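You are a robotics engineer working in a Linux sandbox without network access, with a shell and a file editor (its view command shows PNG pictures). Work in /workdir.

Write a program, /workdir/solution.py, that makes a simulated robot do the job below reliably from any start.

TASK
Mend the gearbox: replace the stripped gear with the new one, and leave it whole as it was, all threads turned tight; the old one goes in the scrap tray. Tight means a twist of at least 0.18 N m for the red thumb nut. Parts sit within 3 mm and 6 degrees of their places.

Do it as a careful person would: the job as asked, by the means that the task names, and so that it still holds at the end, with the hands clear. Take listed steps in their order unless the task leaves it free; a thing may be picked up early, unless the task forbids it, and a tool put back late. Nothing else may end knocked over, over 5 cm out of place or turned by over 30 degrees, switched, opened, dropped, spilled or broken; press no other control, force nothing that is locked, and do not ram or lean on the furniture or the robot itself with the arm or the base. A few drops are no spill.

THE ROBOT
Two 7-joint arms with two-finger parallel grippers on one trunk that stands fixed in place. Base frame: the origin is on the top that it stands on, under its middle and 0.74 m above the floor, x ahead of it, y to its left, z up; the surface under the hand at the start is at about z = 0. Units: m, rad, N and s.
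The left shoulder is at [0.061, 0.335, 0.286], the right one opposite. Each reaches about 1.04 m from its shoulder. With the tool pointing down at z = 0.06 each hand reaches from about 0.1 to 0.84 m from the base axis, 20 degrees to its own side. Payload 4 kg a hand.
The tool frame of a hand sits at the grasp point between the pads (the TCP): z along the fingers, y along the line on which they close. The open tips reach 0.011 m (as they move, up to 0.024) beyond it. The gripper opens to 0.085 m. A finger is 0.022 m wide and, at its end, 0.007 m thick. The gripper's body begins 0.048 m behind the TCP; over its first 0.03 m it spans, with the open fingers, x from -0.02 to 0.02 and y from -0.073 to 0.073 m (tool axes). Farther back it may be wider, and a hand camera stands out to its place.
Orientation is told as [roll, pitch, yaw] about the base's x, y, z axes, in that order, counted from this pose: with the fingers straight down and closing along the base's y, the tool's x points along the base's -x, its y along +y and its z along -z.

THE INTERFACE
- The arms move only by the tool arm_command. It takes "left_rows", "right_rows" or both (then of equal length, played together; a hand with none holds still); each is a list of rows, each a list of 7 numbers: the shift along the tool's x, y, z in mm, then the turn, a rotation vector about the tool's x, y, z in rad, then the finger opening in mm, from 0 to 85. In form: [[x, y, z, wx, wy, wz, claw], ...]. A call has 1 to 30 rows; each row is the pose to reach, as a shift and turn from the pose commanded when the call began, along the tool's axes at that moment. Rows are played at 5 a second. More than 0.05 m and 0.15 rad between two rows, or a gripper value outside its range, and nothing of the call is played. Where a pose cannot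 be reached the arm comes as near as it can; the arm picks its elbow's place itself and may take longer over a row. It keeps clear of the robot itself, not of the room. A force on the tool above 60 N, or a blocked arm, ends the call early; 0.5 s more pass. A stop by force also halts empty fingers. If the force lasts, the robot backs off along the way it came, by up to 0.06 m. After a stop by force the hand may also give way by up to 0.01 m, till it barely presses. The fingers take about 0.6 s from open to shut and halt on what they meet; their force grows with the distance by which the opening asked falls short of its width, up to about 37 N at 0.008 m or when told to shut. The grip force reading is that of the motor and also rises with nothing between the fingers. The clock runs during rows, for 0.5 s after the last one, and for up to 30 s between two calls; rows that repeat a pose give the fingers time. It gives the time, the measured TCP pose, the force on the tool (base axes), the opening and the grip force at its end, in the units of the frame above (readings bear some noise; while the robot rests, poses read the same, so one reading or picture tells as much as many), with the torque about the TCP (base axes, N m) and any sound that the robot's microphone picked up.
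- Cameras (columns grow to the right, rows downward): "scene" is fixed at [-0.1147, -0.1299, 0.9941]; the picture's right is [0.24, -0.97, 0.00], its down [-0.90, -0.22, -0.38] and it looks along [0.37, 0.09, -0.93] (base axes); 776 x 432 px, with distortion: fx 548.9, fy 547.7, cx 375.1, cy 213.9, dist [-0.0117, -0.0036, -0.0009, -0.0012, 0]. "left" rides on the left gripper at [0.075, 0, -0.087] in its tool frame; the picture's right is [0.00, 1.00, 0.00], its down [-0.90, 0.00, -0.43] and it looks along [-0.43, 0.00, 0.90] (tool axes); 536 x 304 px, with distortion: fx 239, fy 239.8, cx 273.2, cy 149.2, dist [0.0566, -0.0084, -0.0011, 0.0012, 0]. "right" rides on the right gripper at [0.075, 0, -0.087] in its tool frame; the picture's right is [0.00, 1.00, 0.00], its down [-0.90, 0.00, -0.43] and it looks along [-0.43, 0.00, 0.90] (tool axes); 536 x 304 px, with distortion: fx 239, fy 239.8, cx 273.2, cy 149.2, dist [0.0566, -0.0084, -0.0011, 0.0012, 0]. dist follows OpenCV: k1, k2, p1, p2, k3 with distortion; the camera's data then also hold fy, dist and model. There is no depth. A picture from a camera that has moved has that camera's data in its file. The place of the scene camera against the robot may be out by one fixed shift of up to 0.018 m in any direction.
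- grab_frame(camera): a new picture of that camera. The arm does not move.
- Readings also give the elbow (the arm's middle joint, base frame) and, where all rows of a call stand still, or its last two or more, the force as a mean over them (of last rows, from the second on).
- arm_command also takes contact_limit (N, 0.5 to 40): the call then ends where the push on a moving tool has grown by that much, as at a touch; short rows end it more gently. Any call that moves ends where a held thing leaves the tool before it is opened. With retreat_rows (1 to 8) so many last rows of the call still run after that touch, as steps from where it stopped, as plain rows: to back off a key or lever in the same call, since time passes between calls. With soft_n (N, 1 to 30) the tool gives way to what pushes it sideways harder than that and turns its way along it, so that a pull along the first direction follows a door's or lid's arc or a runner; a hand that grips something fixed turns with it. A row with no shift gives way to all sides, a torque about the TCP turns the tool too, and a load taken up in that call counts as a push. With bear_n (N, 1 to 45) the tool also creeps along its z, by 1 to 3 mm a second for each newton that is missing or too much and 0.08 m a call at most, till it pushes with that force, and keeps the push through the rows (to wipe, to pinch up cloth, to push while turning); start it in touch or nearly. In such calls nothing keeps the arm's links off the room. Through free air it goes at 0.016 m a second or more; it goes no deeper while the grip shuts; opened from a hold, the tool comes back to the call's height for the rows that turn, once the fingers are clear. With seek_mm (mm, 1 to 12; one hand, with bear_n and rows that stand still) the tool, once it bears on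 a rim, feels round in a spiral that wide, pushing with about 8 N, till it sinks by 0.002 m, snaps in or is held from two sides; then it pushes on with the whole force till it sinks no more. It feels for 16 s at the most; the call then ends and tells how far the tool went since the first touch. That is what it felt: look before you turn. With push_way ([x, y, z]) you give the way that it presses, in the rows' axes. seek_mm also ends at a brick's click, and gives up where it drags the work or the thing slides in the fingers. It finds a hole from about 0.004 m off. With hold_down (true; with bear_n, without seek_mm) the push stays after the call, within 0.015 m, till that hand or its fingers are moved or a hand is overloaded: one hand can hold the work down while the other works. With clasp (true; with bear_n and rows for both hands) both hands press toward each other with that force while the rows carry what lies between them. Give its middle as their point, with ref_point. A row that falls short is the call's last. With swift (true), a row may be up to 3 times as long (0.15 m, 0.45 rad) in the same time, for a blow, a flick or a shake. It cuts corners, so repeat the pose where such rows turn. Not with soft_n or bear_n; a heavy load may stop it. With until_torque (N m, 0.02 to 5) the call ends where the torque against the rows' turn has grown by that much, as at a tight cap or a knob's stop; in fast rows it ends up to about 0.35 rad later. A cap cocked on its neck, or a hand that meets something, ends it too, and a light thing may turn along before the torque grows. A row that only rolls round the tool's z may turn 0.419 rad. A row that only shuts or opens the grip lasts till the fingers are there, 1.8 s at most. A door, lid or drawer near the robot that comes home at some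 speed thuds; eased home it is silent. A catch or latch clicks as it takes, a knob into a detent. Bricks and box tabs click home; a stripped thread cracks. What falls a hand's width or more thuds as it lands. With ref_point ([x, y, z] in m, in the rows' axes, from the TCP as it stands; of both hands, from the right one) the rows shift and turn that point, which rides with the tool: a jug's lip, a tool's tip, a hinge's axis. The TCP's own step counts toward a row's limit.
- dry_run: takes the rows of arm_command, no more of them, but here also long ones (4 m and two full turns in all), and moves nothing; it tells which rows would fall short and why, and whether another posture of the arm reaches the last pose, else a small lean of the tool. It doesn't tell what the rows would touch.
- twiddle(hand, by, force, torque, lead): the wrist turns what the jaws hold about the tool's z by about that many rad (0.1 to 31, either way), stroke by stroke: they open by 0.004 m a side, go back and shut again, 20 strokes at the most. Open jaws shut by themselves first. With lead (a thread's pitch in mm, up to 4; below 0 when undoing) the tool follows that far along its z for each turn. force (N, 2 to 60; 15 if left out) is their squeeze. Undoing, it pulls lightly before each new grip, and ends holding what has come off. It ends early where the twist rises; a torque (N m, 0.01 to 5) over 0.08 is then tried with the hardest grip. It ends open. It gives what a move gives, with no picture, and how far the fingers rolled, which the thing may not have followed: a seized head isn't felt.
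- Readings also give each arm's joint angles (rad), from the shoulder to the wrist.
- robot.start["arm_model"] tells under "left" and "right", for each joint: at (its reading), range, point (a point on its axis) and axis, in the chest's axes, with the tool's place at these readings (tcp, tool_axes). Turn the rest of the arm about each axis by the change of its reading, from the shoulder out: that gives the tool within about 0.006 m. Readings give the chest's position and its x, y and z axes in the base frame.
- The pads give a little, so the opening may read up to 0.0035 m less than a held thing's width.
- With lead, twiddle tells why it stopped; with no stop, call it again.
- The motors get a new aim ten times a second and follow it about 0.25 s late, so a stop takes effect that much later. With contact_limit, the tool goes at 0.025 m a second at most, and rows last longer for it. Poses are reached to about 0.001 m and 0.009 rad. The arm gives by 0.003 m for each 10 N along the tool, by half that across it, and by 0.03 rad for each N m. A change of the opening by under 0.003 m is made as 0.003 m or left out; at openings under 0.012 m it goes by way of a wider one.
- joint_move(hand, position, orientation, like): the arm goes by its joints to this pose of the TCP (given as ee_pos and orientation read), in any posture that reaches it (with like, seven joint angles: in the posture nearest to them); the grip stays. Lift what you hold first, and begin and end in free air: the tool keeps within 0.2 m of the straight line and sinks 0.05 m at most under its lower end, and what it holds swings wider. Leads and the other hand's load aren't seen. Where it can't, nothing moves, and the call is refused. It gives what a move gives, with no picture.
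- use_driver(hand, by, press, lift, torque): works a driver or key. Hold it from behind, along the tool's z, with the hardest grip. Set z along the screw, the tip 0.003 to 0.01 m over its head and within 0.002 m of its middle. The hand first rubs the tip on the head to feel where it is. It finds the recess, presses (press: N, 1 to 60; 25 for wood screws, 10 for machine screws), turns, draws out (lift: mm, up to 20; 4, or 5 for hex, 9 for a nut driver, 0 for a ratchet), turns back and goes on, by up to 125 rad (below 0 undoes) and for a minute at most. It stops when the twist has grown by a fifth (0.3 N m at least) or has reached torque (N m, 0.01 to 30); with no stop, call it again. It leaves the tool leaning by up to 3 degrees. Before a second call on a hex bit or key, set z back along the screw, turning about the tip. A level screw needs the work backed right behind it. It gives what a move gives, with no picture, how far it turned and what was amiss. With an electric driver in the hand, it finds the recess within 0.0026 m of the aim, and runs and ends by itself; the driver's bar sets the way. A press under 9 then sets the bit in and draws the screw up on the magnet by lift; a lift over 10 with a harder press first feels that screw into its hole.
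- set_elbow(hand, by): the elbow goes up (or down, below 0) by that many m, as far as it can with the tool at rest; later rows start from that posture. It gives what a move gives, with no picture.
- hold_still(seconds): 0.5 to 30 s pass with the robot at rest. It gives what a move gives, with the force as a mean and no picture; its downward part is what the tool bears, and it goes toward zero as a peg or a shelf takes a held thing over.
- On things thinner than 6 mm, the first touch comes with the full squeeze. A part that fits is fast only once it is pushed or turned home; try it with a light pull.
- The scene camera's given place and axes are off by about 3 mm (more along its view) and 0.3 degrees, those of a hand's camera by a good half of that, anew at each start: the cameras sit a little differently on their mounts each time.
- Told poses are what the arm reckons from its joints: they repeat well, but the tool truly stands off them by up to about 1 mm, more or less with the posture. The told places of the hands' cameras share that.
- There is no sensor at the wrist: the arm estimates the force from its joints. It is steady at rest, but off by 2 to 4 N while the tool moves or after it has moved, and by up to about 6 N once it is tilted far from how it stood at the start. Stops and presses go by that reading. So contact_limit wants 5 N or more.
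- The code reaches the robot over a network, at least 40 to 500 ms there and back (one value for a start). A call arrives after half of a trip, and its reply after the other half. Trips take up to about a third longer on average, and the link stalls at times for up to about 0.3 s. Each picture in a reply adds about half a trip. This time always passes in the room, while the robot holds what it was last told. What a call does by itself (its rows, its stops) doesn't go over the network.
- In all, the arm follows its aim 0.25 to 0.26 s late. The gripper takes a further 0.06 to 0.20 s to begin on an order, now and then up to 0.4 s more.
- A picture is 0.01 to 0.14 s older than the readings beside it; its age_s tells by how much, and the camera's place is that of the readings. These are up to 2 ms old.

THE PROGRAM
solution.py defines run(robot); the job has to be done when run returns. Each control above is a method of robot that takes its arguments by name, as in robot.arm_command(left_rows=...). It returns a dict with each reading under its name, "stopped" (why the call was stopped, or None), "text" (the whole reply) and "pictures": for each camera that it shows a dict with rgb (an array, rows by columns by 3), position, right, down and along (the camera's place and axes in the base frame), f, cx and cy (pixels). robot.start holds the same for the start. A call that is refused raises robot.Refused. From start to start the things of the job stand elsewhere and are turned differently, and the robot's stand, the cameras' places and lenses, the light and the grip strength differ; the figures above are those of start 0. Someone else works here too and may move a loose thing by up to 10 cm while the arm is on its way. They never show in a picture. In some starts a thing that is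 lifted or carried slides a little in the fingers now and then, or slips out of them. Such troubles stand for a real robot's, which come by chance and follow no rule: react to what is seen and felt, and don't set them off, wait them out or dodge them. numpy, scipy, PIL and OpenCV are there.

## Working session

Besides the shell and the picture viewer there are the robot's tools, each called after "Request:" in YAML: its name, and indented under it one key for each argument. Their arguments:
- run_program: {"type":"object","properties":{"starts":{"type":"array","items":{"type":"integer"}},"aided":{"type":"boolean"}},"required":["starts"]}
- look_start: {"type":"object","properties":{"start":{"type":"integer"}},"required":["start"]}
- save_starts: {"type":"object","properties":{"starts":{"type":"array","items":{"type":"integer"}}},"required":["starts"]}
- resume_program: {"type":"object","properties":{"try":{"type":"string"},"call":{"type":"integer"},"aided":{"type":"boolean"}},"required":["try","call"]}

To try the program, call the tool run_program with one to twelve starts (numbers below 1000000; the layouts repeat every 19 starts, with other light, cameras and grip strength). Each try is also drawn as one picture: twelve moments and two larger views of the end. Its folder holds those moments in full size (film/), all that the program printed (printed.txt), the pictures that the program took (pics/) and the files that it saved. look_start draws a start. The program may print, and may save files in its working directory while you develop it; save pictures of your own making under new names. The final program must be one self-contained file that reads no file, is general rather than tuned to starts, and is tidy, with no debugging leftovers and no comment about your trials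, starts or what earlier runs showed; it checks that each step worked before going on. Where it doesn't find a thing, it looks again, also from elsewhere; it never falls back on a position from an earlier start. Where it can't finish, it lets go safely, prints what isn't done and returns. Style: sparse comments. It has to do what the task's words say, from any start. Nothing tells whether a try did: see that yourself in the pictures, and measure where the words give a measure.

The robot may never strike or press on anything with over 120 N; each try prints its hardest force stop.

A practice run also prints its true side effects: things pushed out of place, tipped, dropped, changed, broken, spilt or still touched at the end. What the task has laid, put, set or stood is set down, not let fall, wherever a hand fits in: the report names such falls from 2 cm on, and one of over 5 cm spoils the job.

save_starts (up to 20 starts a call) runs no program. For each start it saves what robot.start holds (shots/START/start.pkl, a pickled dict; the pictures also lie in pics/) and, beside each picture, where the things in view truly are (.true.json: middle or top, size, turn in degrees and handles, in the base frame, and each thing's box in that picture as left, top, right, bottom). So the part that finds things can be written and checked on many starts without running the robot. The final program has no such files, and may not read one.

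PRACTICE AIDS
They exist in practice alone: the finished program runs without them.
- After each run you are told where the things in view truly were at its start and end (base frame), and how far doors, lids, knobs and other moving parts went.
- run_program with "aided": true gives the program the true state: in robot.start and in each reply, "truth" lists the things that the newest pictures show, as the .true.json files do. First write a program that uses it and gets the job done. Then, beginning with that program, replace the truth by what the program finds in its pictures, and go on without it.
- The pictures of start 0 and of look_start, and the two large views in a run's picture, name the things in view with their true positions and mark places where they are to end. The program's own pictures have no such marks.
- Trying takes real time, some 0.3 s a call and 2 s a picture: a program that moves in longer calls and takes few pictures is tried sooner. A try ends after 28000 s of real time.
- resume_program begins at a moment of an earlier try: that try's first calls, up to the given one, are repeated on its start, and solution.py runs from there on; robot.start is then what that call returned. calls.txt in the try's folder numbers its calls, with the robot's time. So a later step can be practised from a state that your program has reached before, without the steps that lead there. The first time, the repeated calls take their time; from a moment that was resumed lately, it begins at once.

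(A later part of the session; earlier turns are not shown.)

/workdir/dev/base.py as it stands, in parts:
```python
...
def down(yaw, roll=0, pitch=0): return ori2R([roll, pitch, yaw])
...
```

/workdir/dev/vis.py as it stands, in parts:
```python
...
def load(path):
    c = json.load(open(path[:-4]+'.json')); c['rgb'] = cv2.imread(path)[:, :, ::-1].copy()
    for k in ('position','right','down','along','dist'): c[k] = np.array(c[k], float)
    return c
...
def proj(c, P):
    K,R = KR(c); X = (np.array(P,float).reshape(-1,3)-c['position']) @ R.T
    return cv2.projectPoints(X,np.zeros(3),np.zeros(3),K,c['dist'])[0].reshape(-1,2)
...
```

View /workdir/pics/t.png

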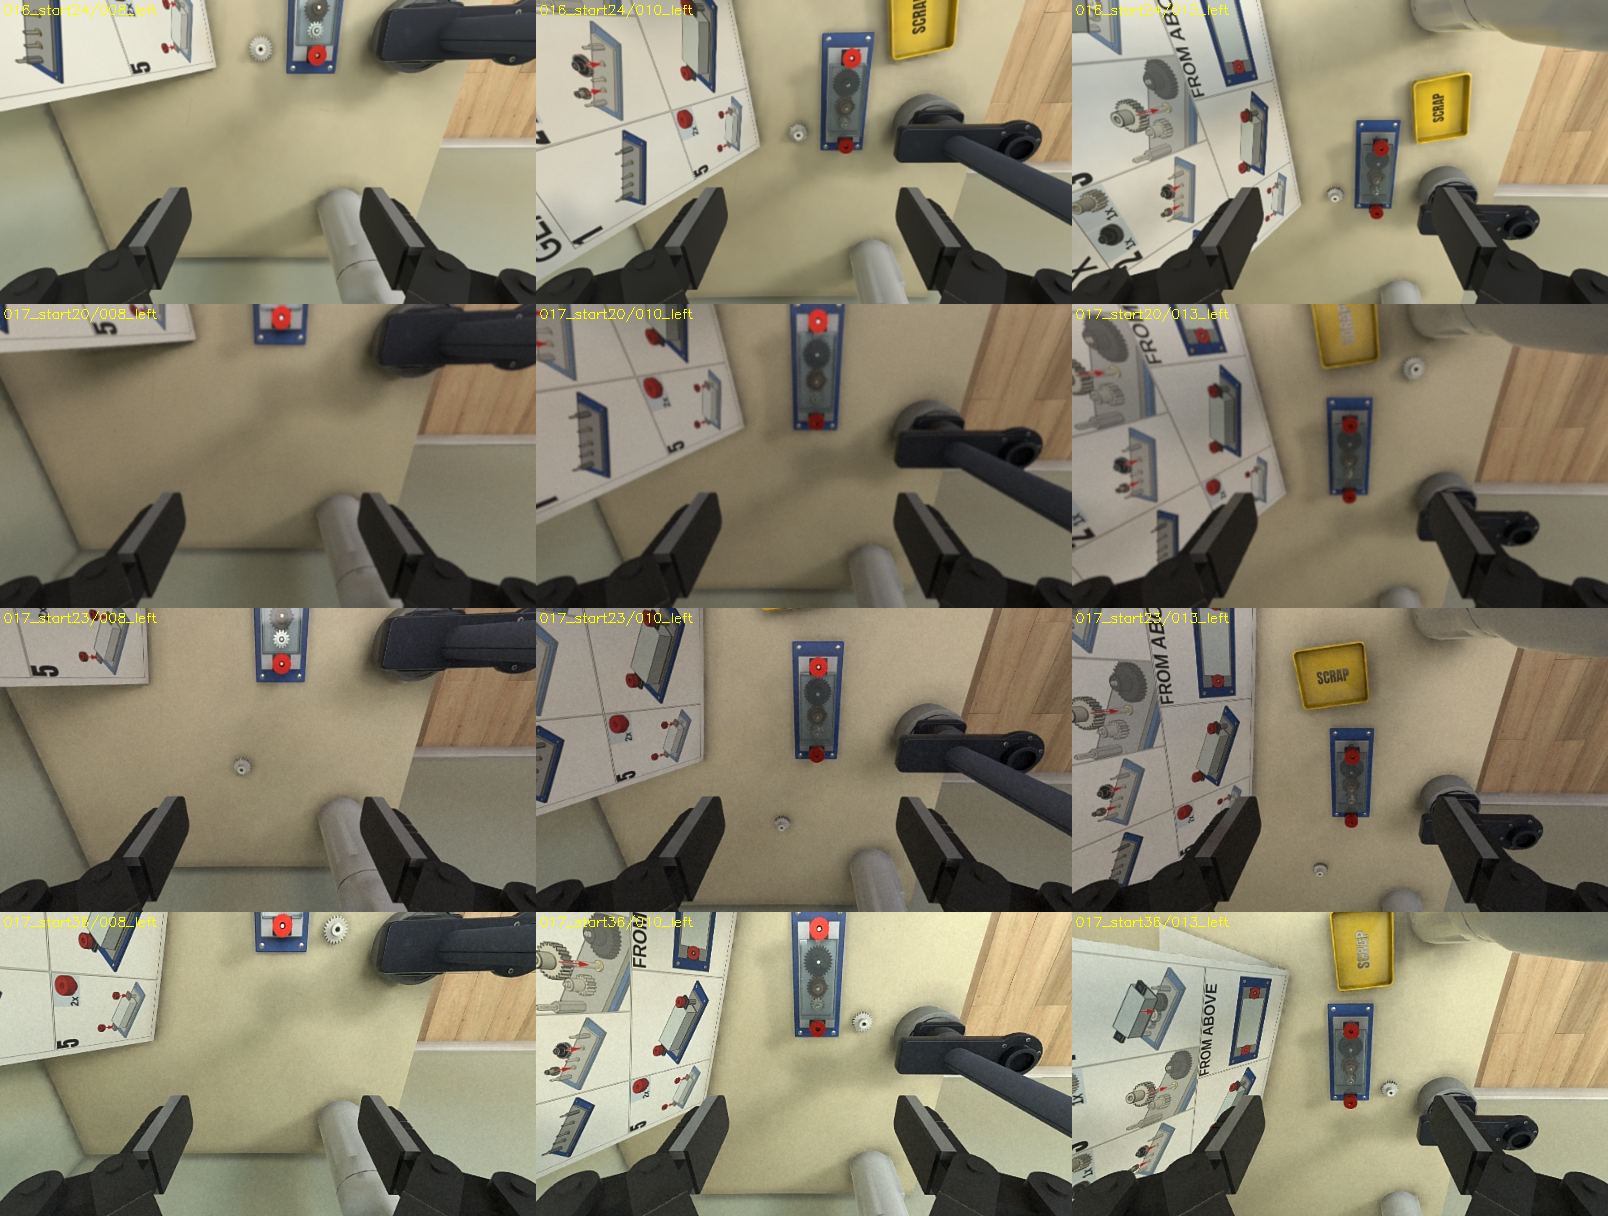

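```bash
cd /workdir; cat > dev/p1.py <<'E'
"""Mends the gearbox: nuts and cover off, stripped gear to the tray, new gear in, cover and nuts on.

A flat pose is (x, y, yaw), a hand pose (x, y, z, yaw) with the fingers down. Units: m, rad, N.
"""
import math
from functools import cached_property

import cv2
import numpy as np
from scipy.optimize import least_squares
from scipy.spatial.transform import Rotation

PI = math.pi

# Sizes of the parts.
STUD = 0.068            # from the middle of the gearbox to each stud
IDLER = 0.0105          # from the middle of the gearbox to the pin of the stripped gear
NUT_SEAT, COVER_SEAT, GEAR_SEAT = 0.043, 0.012, 0.014
NUT_HEIGHT, COVER_HEIGHT, GEAR_HEIGHT = 0.015, 0.031, 0.020
TRAY_FLOOR = 0.004
LEAFLET_WIDTH, LEAFLET_HEIGHT, LEAFLET_LEAN, LEAFLET_DEPTH = 0.42, 0.265, 0.135, 0.195
PITCH = 0.001


class Trouble(Exception):
    pass


def heading(yaw):
    return np.array([math.cos(yaw), math.sin(yaw)])


def wrap(angle, period=2 * PI):
    return (angle + period / 2) % period - period / 2


def placed(points, poses):
    """Points (m, 3) of a thing at each of the flat poses (n, 3), as (n, m, 3)."""
    poses = np.atleast_2d(poses)
    cos, sin = np.cos(poses[:, 2:3]), np.sin(poses[:, 2:3])
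    x = poses[:, 0:1] + cos * points[:, 0] - sin * points[:, 1]
    y = poses[:, 1:2] + sin * points[:, 0] + cos * points[:, 1]
    return np.stack([x, y, np.broadcast_to(points[:, 2], x.shape)], axis=-1)


def grid(*axes):
    return np.stack(np.meshgrid(*axes, indexing='ij'), axis=-1).reshape(-1, len(axes))


def ramp(value, low, high):
    return np.clip((value - low) / (high - low), 0, 1)


# ---------------------------------------------------------------- seeing

class View:
    """A picture, its camera (corrected by the mount's error) and maps of what its pixels are like."""

    def __init__(self, picture, mount=np.zeros(6), tint=None):
        self.picture, self.tint = picture, tint
        told = np.array([picture['right'], picture['down'], picture['along']])
        self.axes = Rotation.from_rotvec(mount[3:]).as_matrix() @ told
        self.eye = np.array(picture['position']) + mount[:3] @ told

    def project(self, points):
        p = self.picture
        k1, k2, p1, p2, k3 = p['dist']
        local = ((points - self.eye) @ self.axes.T).astype(np.float32)
        depth = np.maximum(local[..., 2], 0.005)
        x, y = np.clip(local[..., 0] / depth, -1.4, 1.4), np.clip(local[..., 1] / depth, -1, 1)
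        r2 = x * x + y * y
        gain = 1 + r2 * (k1 + r2 * (k2 + r2 * k3))
        u = x * gain + 2 * p1 * x * y + p2 * (r2 + 2 * x * x)
        v = y * gain + 2 * p2 * x * y + p1 * (r2 + 2 * y * y)
        return (u * p['f'] + p['cx']).astype(np.float32), (v * p['fy'] + p['cy']).astype(np.float32)

    def sample(self, feature, points):
        """The feature at points (n, m, 3); NaN outside the picture."""
        return cv2.remap(getattr(self, feature), *self.project(points), cv2.INTER_LINEAR,
                         borderMode=cv2.BORDER_CONSTANT, borderValue=(math.nan,) * 4)

    @cached_property
    def rgb(self):
        return cv2.GaussianBlur(self.picture['rgb'].astype(np.float32), (0, 0), 0.7) + 8

    @cached_property
    def light(self):
        return np.log(self.rgb.mean(axis=2))

    @cached_property
    def dark(self):
        return -self.light

    @cached_property
    def hue(self):
        """Log ratios of red to green and of blue to green, less those of the table if known."""
        ratios = np.log(self.rgb[..., [0, 2]] / self.rgb[..., 1:2])
        return ratios if self.tint is None else (ratios - self.tint).astype(np.float32)

    @cached_property
    def cool(self):
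        return cv2.GaussianBlur(self.hue[..., 1] - self.hue[..., 0], (0, 0), 1.0)

    @cached_property
    def red(self):
        return np.clip((self.rgb[..., 0] - 1.4 * self.rgb[..., 1]) / self.rgb[..., 0] / 0.55, 0, 1)

    @cached_property
    def brown(self):
        return ramp(self.hue[..., 0], 0.08, 0.3) * (1 - ramp(self.hue[..., 0], 0.7, 0.9))

    @cached_property
    def blue(self):
        return ramp(self.cool, 0.25, 0.65)

    @cached_property
    def yellow(self):
        return ramp(-self.hue[..., 1], 0.2, 0.55) * (1 - ramp(self.hue[..., 0], 0.25, 0.4))

    @cached_property
    def pale(self):
        bright = ramp(self.light - np.median(self.light), -0.9, -0.6)
        return (ramp(self.cool, 0.02, 0.17) * (1 - ramp(self.cool, 0.3, 0.45)) * bright).astype(np.float32)

    @cached_property
    def table(self):
        return 1 - ramp(np.linalg.norm(cv2.GaussianBlur(self.hue, (0, 0), 1.2), axis=2), 0.05, 0.12)


def circle(radius, z, x=0.0, count=20):
    """An outline: its points and their outward normals."""
    turn = np.linspace(0, 2 * PI, count, endpoint=False)
    normals = np.stack([np.cos(turn), np.sin(turn), 0 * turn], axis=1)
    return normals * radius + [x, 0, z], normals


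def line(start, end, normal, count):
    return np.linspace(start, end, count), np.tile(np.array(normal, float), (count, 1))


def joined(*outlines):
    return tuple(np.concatenate(part) for part in zip(*outlines))


def rectangle(length, width, z, x=0.0, count=6):
    a, b = length / 2, width / 2
    return joined(*[line([x - 0.85 * a, s * b, z], [x + 0.85 * a, s * b, z], [0, s, 0], count) for s in (-1, 1)],
                  *[line([x + s * a, -0.85 * b, z], [x + s * a, 0.85 * b, z], [s, 0, 0], count) for s in (-1, 1)])


def edge(feature, weight, outline):
    """A cue: more of the feature inside the outline than outside it."""
    return feature, weight, *outline


def patch(feature, weight, outline):
    """A cue: the feature at the points themselves."""
    return feature, weight, outline[0], None


def nut_shape(z):
    return [edge('red', 1.6, joined(circle(0.0129, z + NUT_HEIGHT, count=28), circle(0.0129, z, count=28)))]


def gear_shape(z):
    return [edge('pale', 0.6, circle(0.016, z + 0.007)), patch('pale', 0.3, circle(0.011, z + 0.008)),
            patch('table', 0.3, circle(0.028, 0, count=12)), edge('dark', 0.8, circle(0.003, z + GEAR_HEIGHT, count=12))]


def box_shape():
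    nuts = joined(*[circle(0.009, NUT_SEAT + NUT_HEIGHT, s * STUD, 8) for s in (-1, 1)])
    return [patch('red', 0.5, nuts), edge('blue', 0.6, rectangle(0.194, 0.078, 0.003))]


def tray_shape():
    return [edge('yellow', 0.8, joined(rectangle(0.11, 0.09, 0.022), rectangle(0.108, 0.088, 0.0))),
            patch('yellow', 0.5, rectangle(0.08, 0.06, TRAY_FLOOR, count=3))]


def leaflet_shape():
    """The leaning board; its pose is the middle of its foot, with x pointing to its back."""
    half = LEAFLET_WIDTH / 2
    foot = line([0, -half, 0], [0, half, 0], [-1, 0, 0], 20)
    sides = joined(*[line([0, s * half, 0], [0.7 * LEAFLET_LEAN, s * half, 0.7 * LEAFLET_HEIGHT], [0, s, 0], 10)
                     for s in (-1, 1)])
    face = joined(*[line([k * LEAFLET_LEAN, -0.9 * half, k * LEAFLET_HEIGHT],
                         [k * LEAFLET_LEAN, 0.9 * half, k * LEAFLET_HEIGHT], [0, 0, 0], 8) for k in (0.1, 0.4)])
    return [edge('table', -1.0, joined(foot, sides)), edge('pale', 1.0, joined(foot, sides)), patch('pale', 0.4, face)]


def likeness(view, shape, poses, step):
    """How well the shape shows at each pose, with edges taken as blurred by about step."""
    blur = max(step, 1.2 * np.linalg.norm(view.eye - [*poses[:, :2].mean(axis=0), shape[0][2][0, 2]]) / view.picture['f'])
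    total = 0.0
    for feature, weight, points, normals in shape:
        if normals is None:
            value = view.sample(feature, placed(points, poses))
        else:
            value = (view.sample(feature, placed(points - blur * normals, poses))
                     - view.sample(feature, placed(points + blur * normals, poses)))
        total = total + weight * np.clip(np.nan_to_num(value), -1, 1).mean(axis=1)
    return total


def fit(views, shape, guess, span, turn=0.0, step=0.002, grain=0.0001, allowed=None):
    """Coarse to fine search within span and turn of the guess. Gives the pose and its best view's score."""
    lever = max(np.linalg.norm(cue[2][:, :2], axis=1).max() for cue in shape)
    pose, reach = np.array(guess, float), np.array([*np.broadcast_to(span, 2), turn])
    while True:
        steps = np.array([step, step, step / lever])
        poses = pose + grid(*[np.arange(-n, n + 1) for n in np.ceil(reach / steps - 1e-6)]) * steps
        scores = np.concatenate([[likeness(view, shape, part, step) for view in views]
                                 for part in np.array_split(poses, len(poses) // 5000 + 1)], axis=1)
        best = np.argmax(scores.sum(axis=0) - (0 if allowed is None else 100 * ~allowed(poses)))
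        pose = poses[best]
        if step <= grain:
            return pose, scores[:, best].max()
        reach = np.minimum(reach, 1.5 * steps)
        step /= 3


def table_tint(views, outline, pose):
    hues = np.concatenate([View(view.picture).sample('hue', placed(outline[0], pose))[0] for view in views])
    return np.nanmedian(hues, axis=0)


def calibrate(sightings, places):
    """Solves for the mount's error and the nuts' places from sightings (picture, nut number, place seen)."""
    top = NUT_SEAT + NUT_HEIGHT

    def misfit(unknown):
        mount, nuts = unknown[:6], unknown[6:].reshape(2, 2)
        pixels = [np.subtract(View(picture, mount).project(np.array([*nuts[k], top])),
                              View(picture).project(np.array([*seen, top]))) for picture, k, seen in sightings]
        return np.concatenate([np.ravel(pixels) / 0.3, mount[:3] / 0.002, mount[3:] / 0.003,
                               [(np.linalg.norm(nuts[0] - nuts[1]) - 2 * STUD) / 0.0005]])

    def slope(unknown):
        return np.stack([(misfit(unknown + d) - misfit(unknown - d)) / 4e-4 for d in 2e-4 * np.eye(10)], axis=1)

    result = least_squares(misfit, np.concatenate([np.zeros(6), np.ravel(places)]), slope, loss='soft_l1', max_nfev=30)
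    return result.x[:6], result.x[6:].reshape(2, 2), result.fun
E
cat > dev/t1.py <<'E'
import sys,glob,pickle,time; sys.path.insert(0,'dev')
from vis import load
from p1 import *
np.set_printoptions(suppress=True,precision=1,linewidth=200)
for d in sorted(glob.glob('runs/01[67]_*')):
    T,touch=pickle.load(open(d+'/T.pkl','rb')); P=[load(f) for f in sorted(glob.glob(d+'/pics/*left.png'))[1:]]
    t0=time.time()
    V=[View(p) for p in P[:3]]
    box,sb=fit(V,box_shape(),[0.22,-0.05,PI/2],(0.17,0.25),PI/2,0.008,0.001)
    tint=table_tint(V,rectangle(0.23,0.115,0),box)
    V=[View(p,tint=tint) for p in P[:3]]
    tray,st=fit(V,tray_shape(),[0.18,-0.05,0],(0.26,0.38),PI/2,0.012,0.002)
    lf,sl=fit(V,leaflet_shape(),[0.35,-0.05,0],(0.2,0.3),0.6,0.015,0.002)
    gear,sg=fit(V,gear_shape(0),[0.2,-0.03,0],(0.25,0.35),0,0.003,0.001)
    _,sg2=fit(V,gear_shape(0),[0.2,-0.03,0],(0.25,0.35),0,0.003,0.001,lambda p:np.linalg.norm(p[:,:2]-gear[:2],axis=1)>0.03)
    l=T['leaflet']; ly=np.radians(l['yaw']+90); lt=np.array([*(np.array(l['centre'][:2])-0.0965*heading(ly)),ly])
    e=lambda p,n:(p[:2]-T[n]['centre'][:2])*1000
    print(d[-2:],'box',e(box,'gearbox cover'),'%.1f %.2f'%(np.degrees(box[2]),sb),'tray',e(tray,'scrap tray'),'%.0f %.2f'%(np.degrees(wrap(tray[2]-np.radians(T['scrap tray']['yaw']),PI)),st),
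      'leaf',(lf-lt)*[1000,1000,57.3],'%.2f'%sl,'gear',e(gear,'new gear'),'%.2f %.2f'%(sg,sg2),'%.1fs'%(time.time()-t0))
E
python3 dev/t1.py
```

```text
24 box [-0.9 -2.3] 90.0 0.74 tray [ 0.7 -1.7] 1 0.92 leaf [ 1.9 -2.9  0.6] 0.99 gear [-1. -2.] 1.72 0.65 11.2s
26 box [-1.8 -5. ] 90.0 0.62 tray [-1. -4.] 1 0.93 leaf [ 0.  -3.6 -0. ] 1.45 gear [ 0. -4.] 1.39 0.59 11.0s
30 box [ 0.  -0.6] 90.0 0.58 tray [ 1. -1.] 0 0.89 leaf [ 0.2  1.3 -1.1] 0.91 gear [ 0. -1.] 1.16 0.60 8.2s
31 box [-1.8 -1.4] 90.5 0.72 tray [-1.   0.3] -1 0.86 leaf [-0.9 -1.3 -0.3] 0.93 gear [-3. -1.] 1.15 0.62 9.2s
20 box [ 0.7 -0.3] 90.0 0.68 tray [-7.7  9.3] 90 0.59 leaf [ 2.8  1.4 -0.4] 0.85 gear [245. 231.] 0.62 0.60 10.4s
22 box [-1.8  0.3] 90.0 0.78 tray [-0.7  1.3] -0 0.90 leaf [ 1.1  1.4 -0.4] 1.62 gear [-2.  0.] 1.78 0.62 9.8s
23 box [-1.1 -0.6] 90.0 0.85 tray [-2.   0.3] 1 0.97 leaf [ 1.7  0.3 -0.6] 0.88 gear [-1.  1.] 1.31 0.62 9.9s
27 box [-1.8 -3.2] 90.0 0.61 tray [-1.3 -3.3] -0 0.99 leaf [-0.7 -2.7 -1. ] 1.24 gear [-1. -4.] 1.27 0.59 8.3s
28 box [0.  1.2] 90.0 0.71 tray [2.3 2.3] 1 0.96 leaf [ 0.9 -0.6 -0.1] 1.27 gear [0. 1.] 1.72 0.69 9.5s
29 box [1.6 1.4] 90.5 0.53 tray [2. 5.] -1 0.71 leaf [ 2.9  2.2 -0.3] 0.97 gear [1. 0.] 1.37 0.65 9.2s
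33 box [ 4.2 -3. ] 90.0 0.59 tray [ 2.3 -1.3] -1 0.73 leaf [ 4.9 -1.9 -0.3] 0.78 gear [ 4. -4.] 1.38 0.62 9.5s
34 box [ 2.4 -2.1] 90.5 0.62 tray [ 0.7 -1.7] -0 0.88 leaf [ 4.3 -2.1 -0.1] 1.00 gear [ 1. -1.] 1.71 0.69 10.8s
35 box [ 3.3 -3.9] 90.0 0.52 tray [-1.3 10. ] -89 0.52 leaf [ 3.8 -5.8  0.2] 0.95 gear [ 3. -4.] 1.31 0.63 11.6s
36 box [-0.2 -2.1] 90.0 0.78 tray [ 1.3 -1. ] -0 0.79 leaf [ 1.8 -2.5 -0.7] 0.90 gear [ 0. -3.] 1.70 0.67 10.3s
```

```bash
cd /workdir; cat > dev/t2.py <<'E'
import sys,glob,pickle,time; sys.path.insert(0,'dev')
from vis import load
from p1 import *
np.set_printoptions(suppress=True,precision=2,linewidth=200)
d='runs/017_start20'
T,touch=pickle.load(open(d+'/T.pkl','rb')); P=[load(f) for f in sorted(glob.glob(d+'/pics/*left.png'))[1:]]
V=[View(p) for p in P[:3]]
box=np.array([0.19,-0.095,PI/2]); tint=table_tint(V,rectangle(0.23,0.115,0),box)
V=[View(p,tint=tint) for p in P[:3]]
print(fit(V,gear_shape(0),[0.088,-0.241,0],0.01,0,0.003,0.001))
for c in gear_shape(0): print(c[0],likeness(V[2],[c],np.array([[0.088,-0.241,0]]),0.001))
v=V[2]
im=np.hstack([v.picture['rgb'][:,:,::-1]]+[cv2.cvtColor((getattr(v,f)*255).astype(np.uint8),cv2.COLOR_GRAY2BGR) for f in ('pale','table')])
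cv2.imwrite('pics/t.png',im)
E
python3 dev/t2.py
cat > dev/t3.py <<'E'
import sys,glob,pickle,time; sys.path.insert(0,'dev')
from vis import load
from p1 import *
np.set_printoptions(suppress=True,precision=2,linewidth=200)
for d in sorted(glob.glob('runs/01[67]_*')):
    T,touch=pickle.load(open(d+'/T.pkl','rb')); P=[load(f) for f in sorted(glob.glob(d+'/pics/*left.png'))[1:]]
    c=np.array(T['gearbox cover']['centre'][:2]); N=np.array([c+[0,0.068],c-[0,0.068]])
    S=[];sc=[]
    for i,k in [(3,0),(3,1),(4,1),(5,1),(6,0),(7,0),(8,0)]:
        p,s=fit([View(P[i])],nut_shape(NUT_SEAT),[*N[k],0],0.008); S.append((P[i],k,p[:2])); sc.append(s)
    m,nuts,r=calibrate(S,N)
    tt=[ (np.array(p[:2])-nuts[0])@heading(y+PI/2)*1000 for y,p in touch]
    inh=[ (fit([View(P[i],m)],nut_shape(NUT_SEAT),[*N[0],0],0.008)[0][:2]-nuts[0])*1000 for i in (9,10,11)]
    print(d[-2:],'sc %.2f'%min(sc),'m',m*1000,'nuts',((nuts-N)*1000).ravel(),'res %.2f'%(abs(r[:14]).max()*0.3),'touch',np.array(tt),'held',np.abs(inh).max().round(2))
E
python3 dev/t3.py
```

```text
(array([ 0.09, -0.24,  0.  ]), np.float32(1.4246049))
pale [0.32]
pale [0.29]
table [0.3]
dark [0.42]
24 sc 0.57 m [-0.76 -0.2   0.34  4.95  0.7  -1.17] nuts [ 0.37 -0.23  0.44 -0.  ] res 0.37 touch [-0.06 -0.02 -0.07] held 0.38
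26 sc 0.52 m [-0.1   2.68  0.    2.39  2.06  0.17] nuts [-0.12 -0.54 -0.4  -0.06] res 0.67 touch [-0.2   0.38  0.22] held 0.68
30 sc 0.50 m [ 0.5  -0.22 -2.82  3.55 -1.63  0.16] nuts [0.09 0.1  0.19 0.38] res 0.33 touch [-0.24  0.21  0.3 ] held 0.98
31 sc 0.48 m [-0.61  1.47 -2.02 -0.2   0.88 -0.08] nuts [ 0.24 -0.24  0.79  0.06] res 0.76 touch [-0.05 -0.11 -0.09] held 0.46
20 sc 0.55 m [ 1.16 -0.16  2.88  1.84 -0.06 -0.46] nuts [-0.7  -0.15 -0.45  0.21] res 0.82 touch [-0.02 -0.47  0.17] held 0.55
22 sc 0.53 m [-1.31  0.7  -1.82 -1.8   1.01  0.33] nuts [-0.07  0.22  0.12  0.49] res 0.60 touch [ 0.47 -0.1  -0.29] held 0.59
23 sc 0.61 m [-0.11 -0.18  3.32  0.03  1.91  2.46] nuts [-0.22  0.25  0.05  0.65] res 0.47 touch [ 0.21 -0.16 -0.27] held 0.38
27 sc 0.51 m [-2.73  1.68 -0.52  1.64 -2.3   1.13] nuts [ 0.34 -1.04  0.52 -0.51] res 0.98 touch [-0.43 -0.02  0.81] held 0.66
28 sc 0.55 m [ 0.05  2.34 -3.58 -6.93  0.8   2.38] nuts [0.41 0.68 0.28 1.01] res 0.36 touch [-0.03  0.44 -0.44] held 1.01
29 sc 0.52 m [ 0.62 -0.15 -4.29 -2.88 -0.65  2.37] nuts [ 0.7  -0.69  0.93 -0.07] res 0.36 touch [-0.23 -0.42  0.29] held 1.81
33 sc 0.49 m [ 0.93  2.48 -1.77  0.59 -4.46 -1.45] nuts [ 0.55 -0.12  0.77  0.97] res 0.74 touch [-0.43  0.01  0.66] held 1.14
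34 sc 0.50 m [ 0.94  3.15 -2.15 -0.6  -2.03 -0.35] nuts [-0.6   0.24 -0.35  0.58] res 0.86 touch [ 0.41 -0.44 -0.54] held 0.81
35 sc 0.49 m [ 1.53  2.74 -1.67  0.53 -0.91 -0.28] nuts [ 0.39 -0.46  0.22  0.15] res 0.27 touch [-0.3   0.17  0.36] held 1.72
36 sc 0.53 m [-0.76  2.08 -2.24  0.8  -0.6   0.12] nuts [ 0.05 -0.2   0.26  0.04] res 0.32 touch [-0.19 -0.06  0.01] held 0.69
```

View /workdir/pics/t.png

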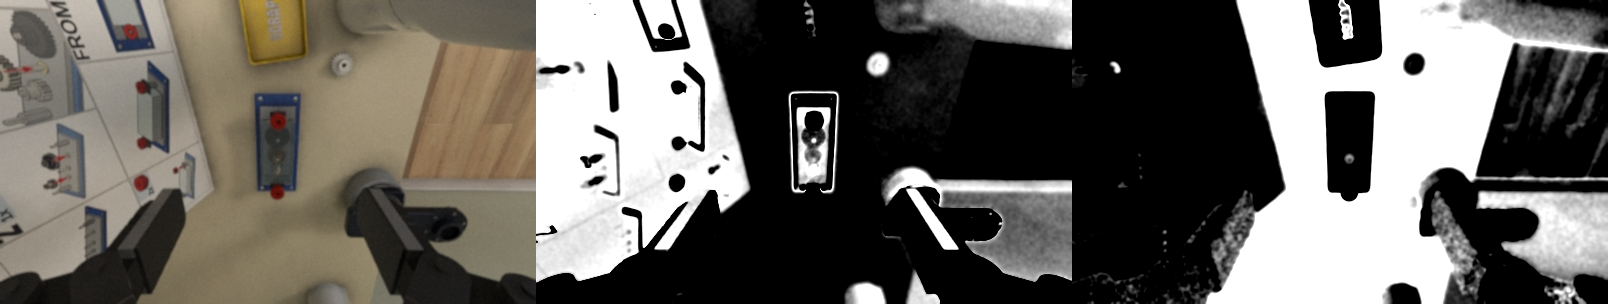

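```bash
cd /workdir; cat > dev/t4.py <<'E'
import sys,glob,pickle,time; sys.path.insert(0,'dev')
from vis import load
from p1 import *
import p1
np.set_printoptions(suppress=True,precision=2,linewidth=200)
def lin(s):
    x=s.rgb[...,0]-1.3*s.rgb[...,1]; return np.clip(x/ (0.5*np.exp(np.median(s.light))),0,1.5).astype(np.float32)
def sq(s):
    x=s.rgb[...,0]-1.3*s.rgb[...,1]; return np.sqrt(np.clip(x/ (0.6*np.exp(np.median(s.light))),0,3)).astype(np.float32)
def chroma(s): return np.clip((s.rgb[..., 0] - 1.4 * s.rgb[..., 1]) / s.rgb[..., 0] / 0.55, 0, 1)
def mid(s): return np.clip((s.rgb[..., 0] - 1.3 * s.rgb[..., 1]) / (s.rgb[..., 0]+40) / 0.45, 0, 1)
D=[]
for d in sorted(glob.glob('runs/01[67]_*')):
    T,touch=pickle.load(open(d+'/T.pkl','rb')); P=[load(f) for f in sorted(glob.glob(d+'/pics/*left.png'))[1:]]; D.append((d,T,touch,P))
for f in (chroma,lin,sq,mid):
  View.red=property(f)
  for R in (0.0127,0.0130):
    shape=[edge('red', 1.6, joined(circle(R, 0.058, count=28), circle(R, 0.043, count=28)))]
    E=[];TT=[];RR=[];SC=[]
    for d,T,touch,P in D:
        c=np.array(T['gearbox cover']['centre'][:2]); N=np.array([c+[0,0.068],c-[0,0.068]])
        S=[]
        for i,k in [(3,0),(3,1),(4,1),(5,1),(6,0),(7,0),(8,0)]:
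            p,s=fit([View(P[i])],shape,[*N[k],0],0.008); S.append((P[i],k,p[:2])); SC.append(s)
        m,nuts,r=calibrate(S,N); RR.append(r[:14]*0.3)
        TT+=[ (np.array(p[:2])-nuts[0])@heading(y+PI/2)*1000 for y,p in touch]
        for i,(y,_) in zip((9,10,11),touch):
            e=(fit([View(P[i],m)],shape,[*N[0],0],0.008)[0][:2]-nuts[0])*1000; E.append([e@heading(y),e@heading(y+PI/2)])
    print(f.__name__,R,'held mean',np.mean(E,0),'sd',np.std(E,0),'touch sd %.2f res %.2f'%(np.std(TT),np.std(RR)),'minscore %.2f'%min(SC))
E
python3 dev/t4.py; python3 - <<'E'
import cv2,glob,numpy as np
ims=[]
for s in ('017_start29','017_start35','017_start20'):
    fs=sorted(glob.glob(f'/workdir/runs/{s}/pics/*left.png'))[1:]
    ims.append(np.hstack([cv2.resize(cv2.imread(fs[i])[y:y+90,228:318],None,fx=3,fy=3,interpolation=cv2.INTER_CUBIC) for i,y in ((4,100),(5,0),(7,100),(9,140),(10,140))]))
cv2.imwrite('/workdir/pics/t.png',np.vstack(ims))
E
```

```text
chroma 0.0127 held mean [0.34 0.01] sd [0.45 0.21] touch sd 0.31 res 0.23 minscore 0.52
chroma 0.013 held mean [ 0.57 -0.12] sd [0.45 0.21] touch sd 0.32 res 0.28 minscore 0.45
lin 0.0127 held mean [ 0.09 -0.04] sd [0.35 0.23] touch sd 0.30 res 0.36 minscore 0.36
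lin 0.013 held mean [ 0.43 -0.03] sd [0.38 0.23] touch sd 0.32 res 0.33 minscore 0.32
sq 0.0127 held mean [-0.22  0.02] sd [0.44 0.25] touch sd 0.30 res 0.19 minscore 0.44
sq 0.013 held mean [0.11 0.04] sd [0.46 0.23] touch sd 0.30 res 0.20 minscore 0.40
mid 0.0127 held mean [ 0.21 -0.  ] sd [0.45 0.23] touch sd 0.31 res 0.22 minscore 0.49
mid 0.013 held mean [ 0.43 -0.06] sd [0.41 0.2 ] touch sd 0.32 res 0.24 minscore 0.43
```

View /workdir/pics/t.png

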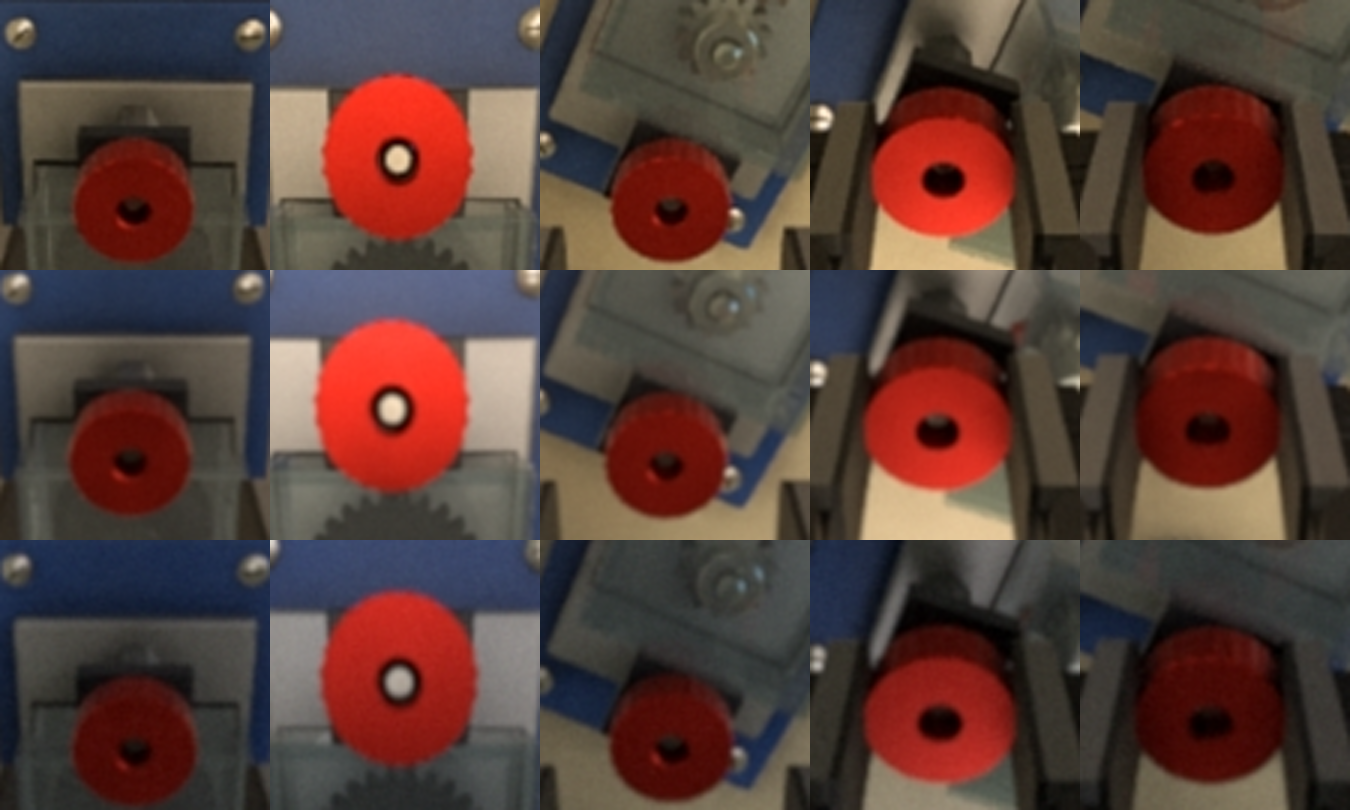

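```bash
cd /workdir; python3 - <<'E'
import re
s=open('dev/p1.py').read()
s=s.replace("""        return np.clip((self.rgb[..., 0] - 1.4 * self.rgb[..., 1]) / self.rgb[..., 0] / 0.55, 0, 1)
""","""        excess = (self.rgb[..., 0] - 1.35 * self.rgb[..., 1]) / (0.6 * math.exp(np.median(self.light)))
        return np.sqrt(np.clip(excess, 0, 1.5))
""")
s=s.replace("""    return [edge('red', 1.6, joined(circle(0.0129, z + NUT_HEIGHT, count=28), circle(0.0129, z, count=28)))]""",
"""    return [edge('red', 1.6, joined(circle(0.0129, z + NUT_HEIGHT, count=28), circle(0.0129, z, count=28))),
            edge('red', -0.5, circle(0.0034, z + NUT_HEIGHT, count=16))]""")
s=s.replace("best = np.argmax(scores.sum(axis=0) -","best = np.argmax((scores * abs(scores)).sum(axis=0) -")
s=s.replace("def box_shape():","""def cover_shape(z):
    top = z + COVER_HEIGHT
    ears = [joined(line([s * 0.079, -0.009, top], [s * 0.079, 0.009, top], [s, 0, 0], 6),
                   *[line([s * 0.061, t * 0.013, top], [s * 0.076, t * 0.013, top], [0, t, 0], 5) for t in (-1, 1)])
            for s in (-1, 1)]
    holes = joined(*[circle(0.0038, top, s * STUD, 12) for s in (-1, 1)])
    sides = joined(*[line([-0.05, s * 0.0275, top], [0.05, s * 0.0275, top], [0, s, 0], 10) for s in (-1, 1)])
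    return [edge('dark', 1.2, joined(*ears)), edge('dark', -0.6, holes), edge('table', -0.5, sides)]


def box_shape():""")
open('dev/p1.py','w').write(s)
E
sed -i 's/^for f in (chroma,lin,sq,mid):/for f in (0,0.3,0.6,1.2):/; /View.red=property/d; s/for R in (0.0127,0.0130)/for R in (0.0129,)/; s/circle(R, 0.043, count=28)))\]/circle(R, 0.043, count=28))),edge("red",-f,circle(0.0034,0.058,count=16))]/; s/f.__name__/f/' dev/t4.py; python3 dev/t4.py
cat > dev/t5.py <<'E'
import sys,glob,pickle,time; sys.path.insert(0,'dev')
from vis import load
from p1 import *
np.set_printoptions(suppress=True,precision=1,linewidth=200)
def L(r,n): return load(glob.glob(f'runs/{r:03d}_start0/pics/{n:03d}_left.png')[0])
tint=table_tint([View(L(7,72))],rectangle(0.23,0.115,0),[0.19,-0.045,PI/2])
def show(tag,r,n,shape,g,span,turn=0,step=0.002):
    t=time.time(); p,s=fit([View(L(r,n),tint=tint)],shape,g,span,turn,step); print(tag,r,n,(p-g)*[1000,1000,57.3],'%.2f %.1fs'%(s,time.time()-t))
for n in (88,90): show('cover',8,n,cover_shape(0),[0.272,-0.03,PI/2],0.02,0.3,0.003)
show('cover',8,94,cover_shape(0),[0.272,-0.03,PI/2],0.02,0.3,0.003)
for n in (72,74): show('cover on',7,n,cover_shape(COVER_SEAT),[0.19,-0.045,PI/2],0.02,0.3,0.003)
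show('cover held',7,78,cover_shape(COVER_SEAT+0.05),[0.19,-0.045,PI/2],0.01,0.1,0.003)
show('cover held',10,178,cover_shape(COVER_SEAT+0.043),[0.19,-0.045,PI/2],0.01,0.1,0.003)
show('gear',8,117,gear_shape(0),[0.112,0.124,0],0.02)
show('gear',8,119,gear_shape(0),[0.112,0.124,0],0.02)
show('gear',9,146,gear_shape(0),[0.221,0.105,0],0.02)
show('gear gripped',9,149,gear_shape(0),[0.221,0.105,0],0.006)
bore=lambda z:[edge('dark',1,circle(0.003,z+GEAR_HEIGHT,count=16))]
show('bore gripped',9,149,bore(0),[0.221,0.105,0],0.006,0,0.001)
show('bore held',9,153,bore(0.11-0.0355),[0.19,-0.034,0],0.006,0,0.001)
show('bore held',9,156,bore(0.08-0.0355),[0.19,-0.034,0],0.006,0,0.001)
old=lambda z:[edge('brown',1,circle(0.0165,z+0.007)),patch('brown',0.5,circle(0.0115,z+0.008))]
for n in (92,94,96): show('old',8,n,old(GEAR_SEAT),[0.19,-0.034,0],0.02)
show('old tray',8,107,old(TRAY_FLOOR),[0.188,-0.221,0],0.04)
show('bore tray',8,107,bore(TRAY_FLOOR),[0.188,-0.221,0],0.04)
show('tray',8,107,tray_shape(),[0.188,-0.22,np.radians(82)],0.04,0.3,0.005)
for n in (42,46,48,70): show('nut',7,n,nut_shape(0),[0.28,0.099,0],0.012)
E
python3 dev/t5.py
```

```text
0 0.0129 held mean [0.11 0.04] sd [0.44 0.26] touch sd 0.29 res 0.21 minscore 0.41
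0.3 0.0129 held mean [0.13 0.03] sd [0.37 0.25] touch sd 0.30 res 0.20 minscore 0.47
0.6 0.0129 held mean [0.15 0.04] sd [0.32 0.24] touch sd 0.30 res 0.20 minscore 0.53
1.2 0.0129 held mean [0.2  0.01] sd [0.27 0.21] touch sd 0.30 res 0.20 minscore 0.60
cover 8 88 [-0.1 -0.1 -0.2] 0.61 0.2s
cover 8 90 [-1.  -3.1  0.3] 0.81 0.2s
cover 8 94 [-3.5  0.1  0.3] 0.76 0.2s
cover on 7 72 [-0.9 -1.3  0.1] 0.70 0.2s
cover on 7 74 [-0.4 -0.  -0.2] 0.78 0.2s
cover held 7 78 [-0.1 -0.8 -0.3] 0.44 0.1s
cover held 10 178 [ 1.  -1.1  0.1] 0.36 0.1s
gear 8 117 [-0.9 -1.   0. ] 1.58 0.0s
gear 8 119 [-1.  -1.9  0. ] 1.44 0.0s
gear 9 146 [-0.9 -1.4  0. ] 1.46 0.0s
gear gripped 9 149 [-1.1 -2.2  0. ] 0.82 0.0s
bore gripped 9 149 [-1.2 -1.9  0. ] 0.35 0.0s
bore held 9 153 [-1.1 -1.3  0. ] 0.46 0.0s
bore held 9 156 [-0.4 -2.1  0. ] 0.48 0.0s
old 8 92 [ 1.9 -1.2  0. ] 0.26 0.0s
old 8 94 [-0.4 -1.4  0. ] 0.57 0.0s
old 8 96 [ 1.1 -1.6  0. ] 0.43 0.0s
old tray 8 107 [-0.6 -3.6  0. ] 0.49 0.0s
bore tray 8 107 [-0.7 -1.1  0. ] 1.00 0.0s
tray 8 107 [-0.4 -1.4  0.6] 0.82 0.2s
nut 7 42 [-1.9  4.4  0. ] 0.40 0.0s
nut 7 46 [-0.7 -2.   0. ] 0.47 0.0s
nut 7 48 [-0.7 -1.5  0. ] 0.68 0.0s
nut 7 70 [ 0.2 -1.3  0. ] 0.72 0.0s
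```

```bash
cd /workdir; sed -i "s/edge('red', -0.5, circle(0.0034/edge('red', -1.0, circle(0.0034/" dev/p1.py; ls runs/016_start24/film | head -20; python3 - <<'E'
import cv2,glob,numpy as np
fs=sorted(glob.glob('/workdir/runs/016_start24/film/*'))
print(cv2.imread(fs[3]).shape)
a=cv2.imread('/workdir/runs/009_start0/pics/131_scene.png'); b=cv2.imread(fs[3]); c=cv2.imread(fs[2])
h=432
r=lambda i:cv2.resize(i,(776,432))
cv2.imwrite('/workdir/pics/t.png',np.vstack([np.hstack([a,r(b)]),np.hstack([r(c),r(cv2.imread(fs[4]))])]))
E
```

```text
00_0s.png
01_11s.png
02_18s.png
03_24s.png
04_30s.png
05_38s.png
06_38s.png
07_44s.png
08_51s.png
09_58s.png
10_64s.png
11_64s.png
(400, 640, 3)
```

View /workdir/pics/t.png

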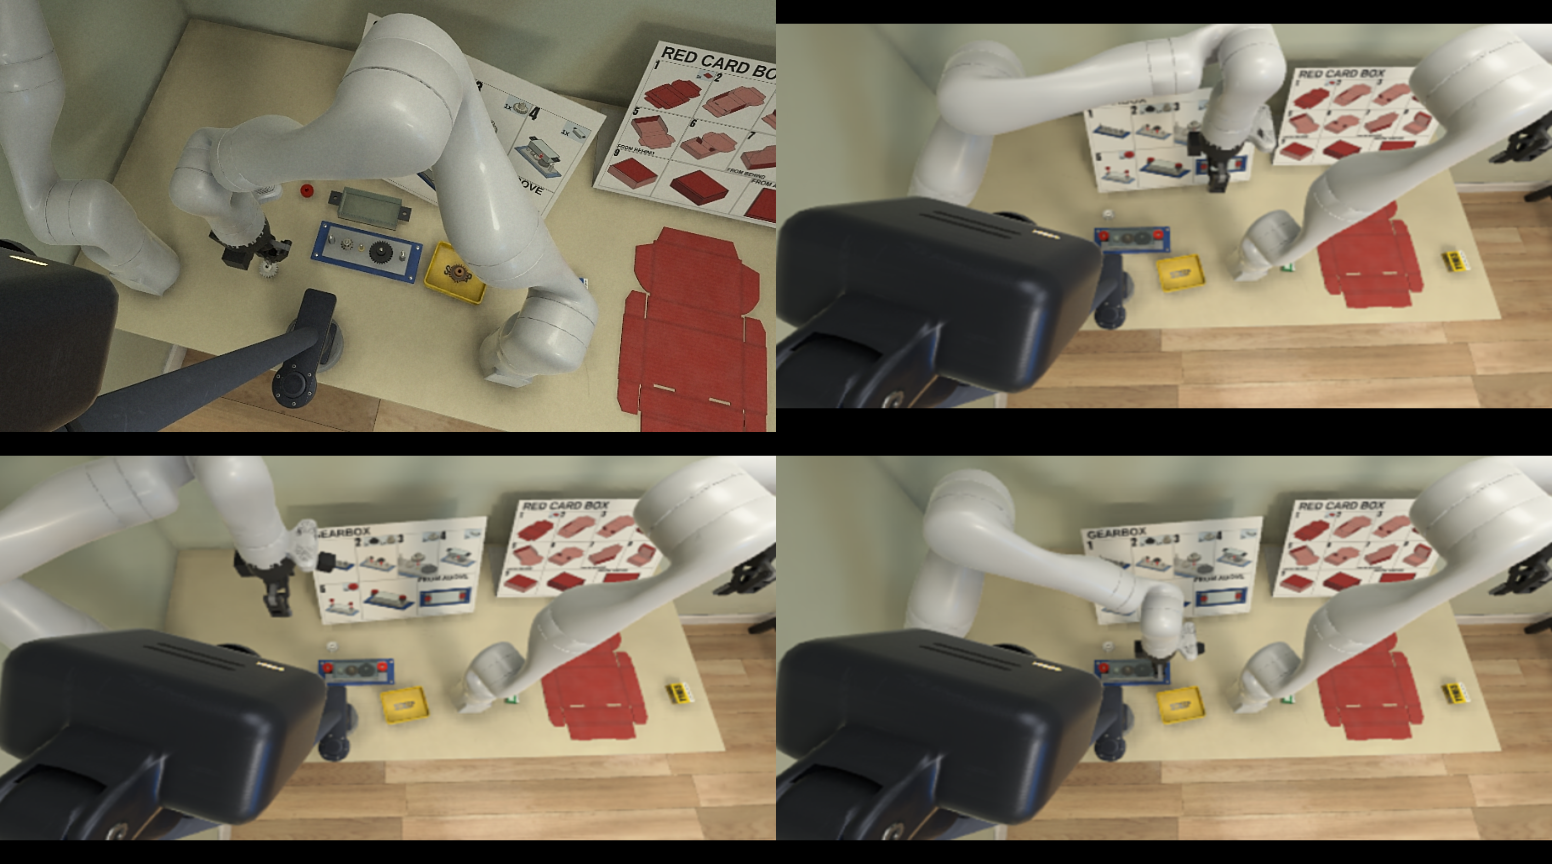

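```bash
cd /workdir; python3 - <<'E'
import sys; sys.path.insert(0,'dev')
from vis import *
c=load('runs/009_start0/pics/131_scene.png'); k=6; x0,y0=190,170
im=cv2.resize(c['rgb'][y0:y0+120,x0:x0+120,::-1],None,fx=k,fy=k,interpolation=cv2.INTER_CUBIC); im=np.clip(255*(im/255.)**0.55,0,255).astype(np.uint8); raw=im.copy()
T=np.array([0.1126,0.1236,0.0991])
for s,col in ((0.07,(0,0,255)),(0.10,(0,255,0)),(0.13,(255,0,0))):
    P=T+np.array([[-0.04,-0.02,s],[-0.07,-0.02,s],[-0.07,0.02,s],[-0.04,0.02,s]])
    cv2.polylines(im,[((proj(c,P)-[x0,y0]+.5)*k).astype(np.int32)],True,col,1)
for P in (T+[0,0,-0.024],T+[0,0.066,0.06],T+[0,-0.066,0.06],T+[0.08,0.045,0.17],T+[0.08,-0.045,0.17],T+[0.095,0,0.087]):
    cv2.circle(im,tuple(((proj(c,P)[0]-[x0,y0]+.5)*k).astype(int)),4,(0,255,255),-1)
cv2.imwrite('pics/t.png',np.hstack([raw,im]))
E
```

```text
(no output)
```

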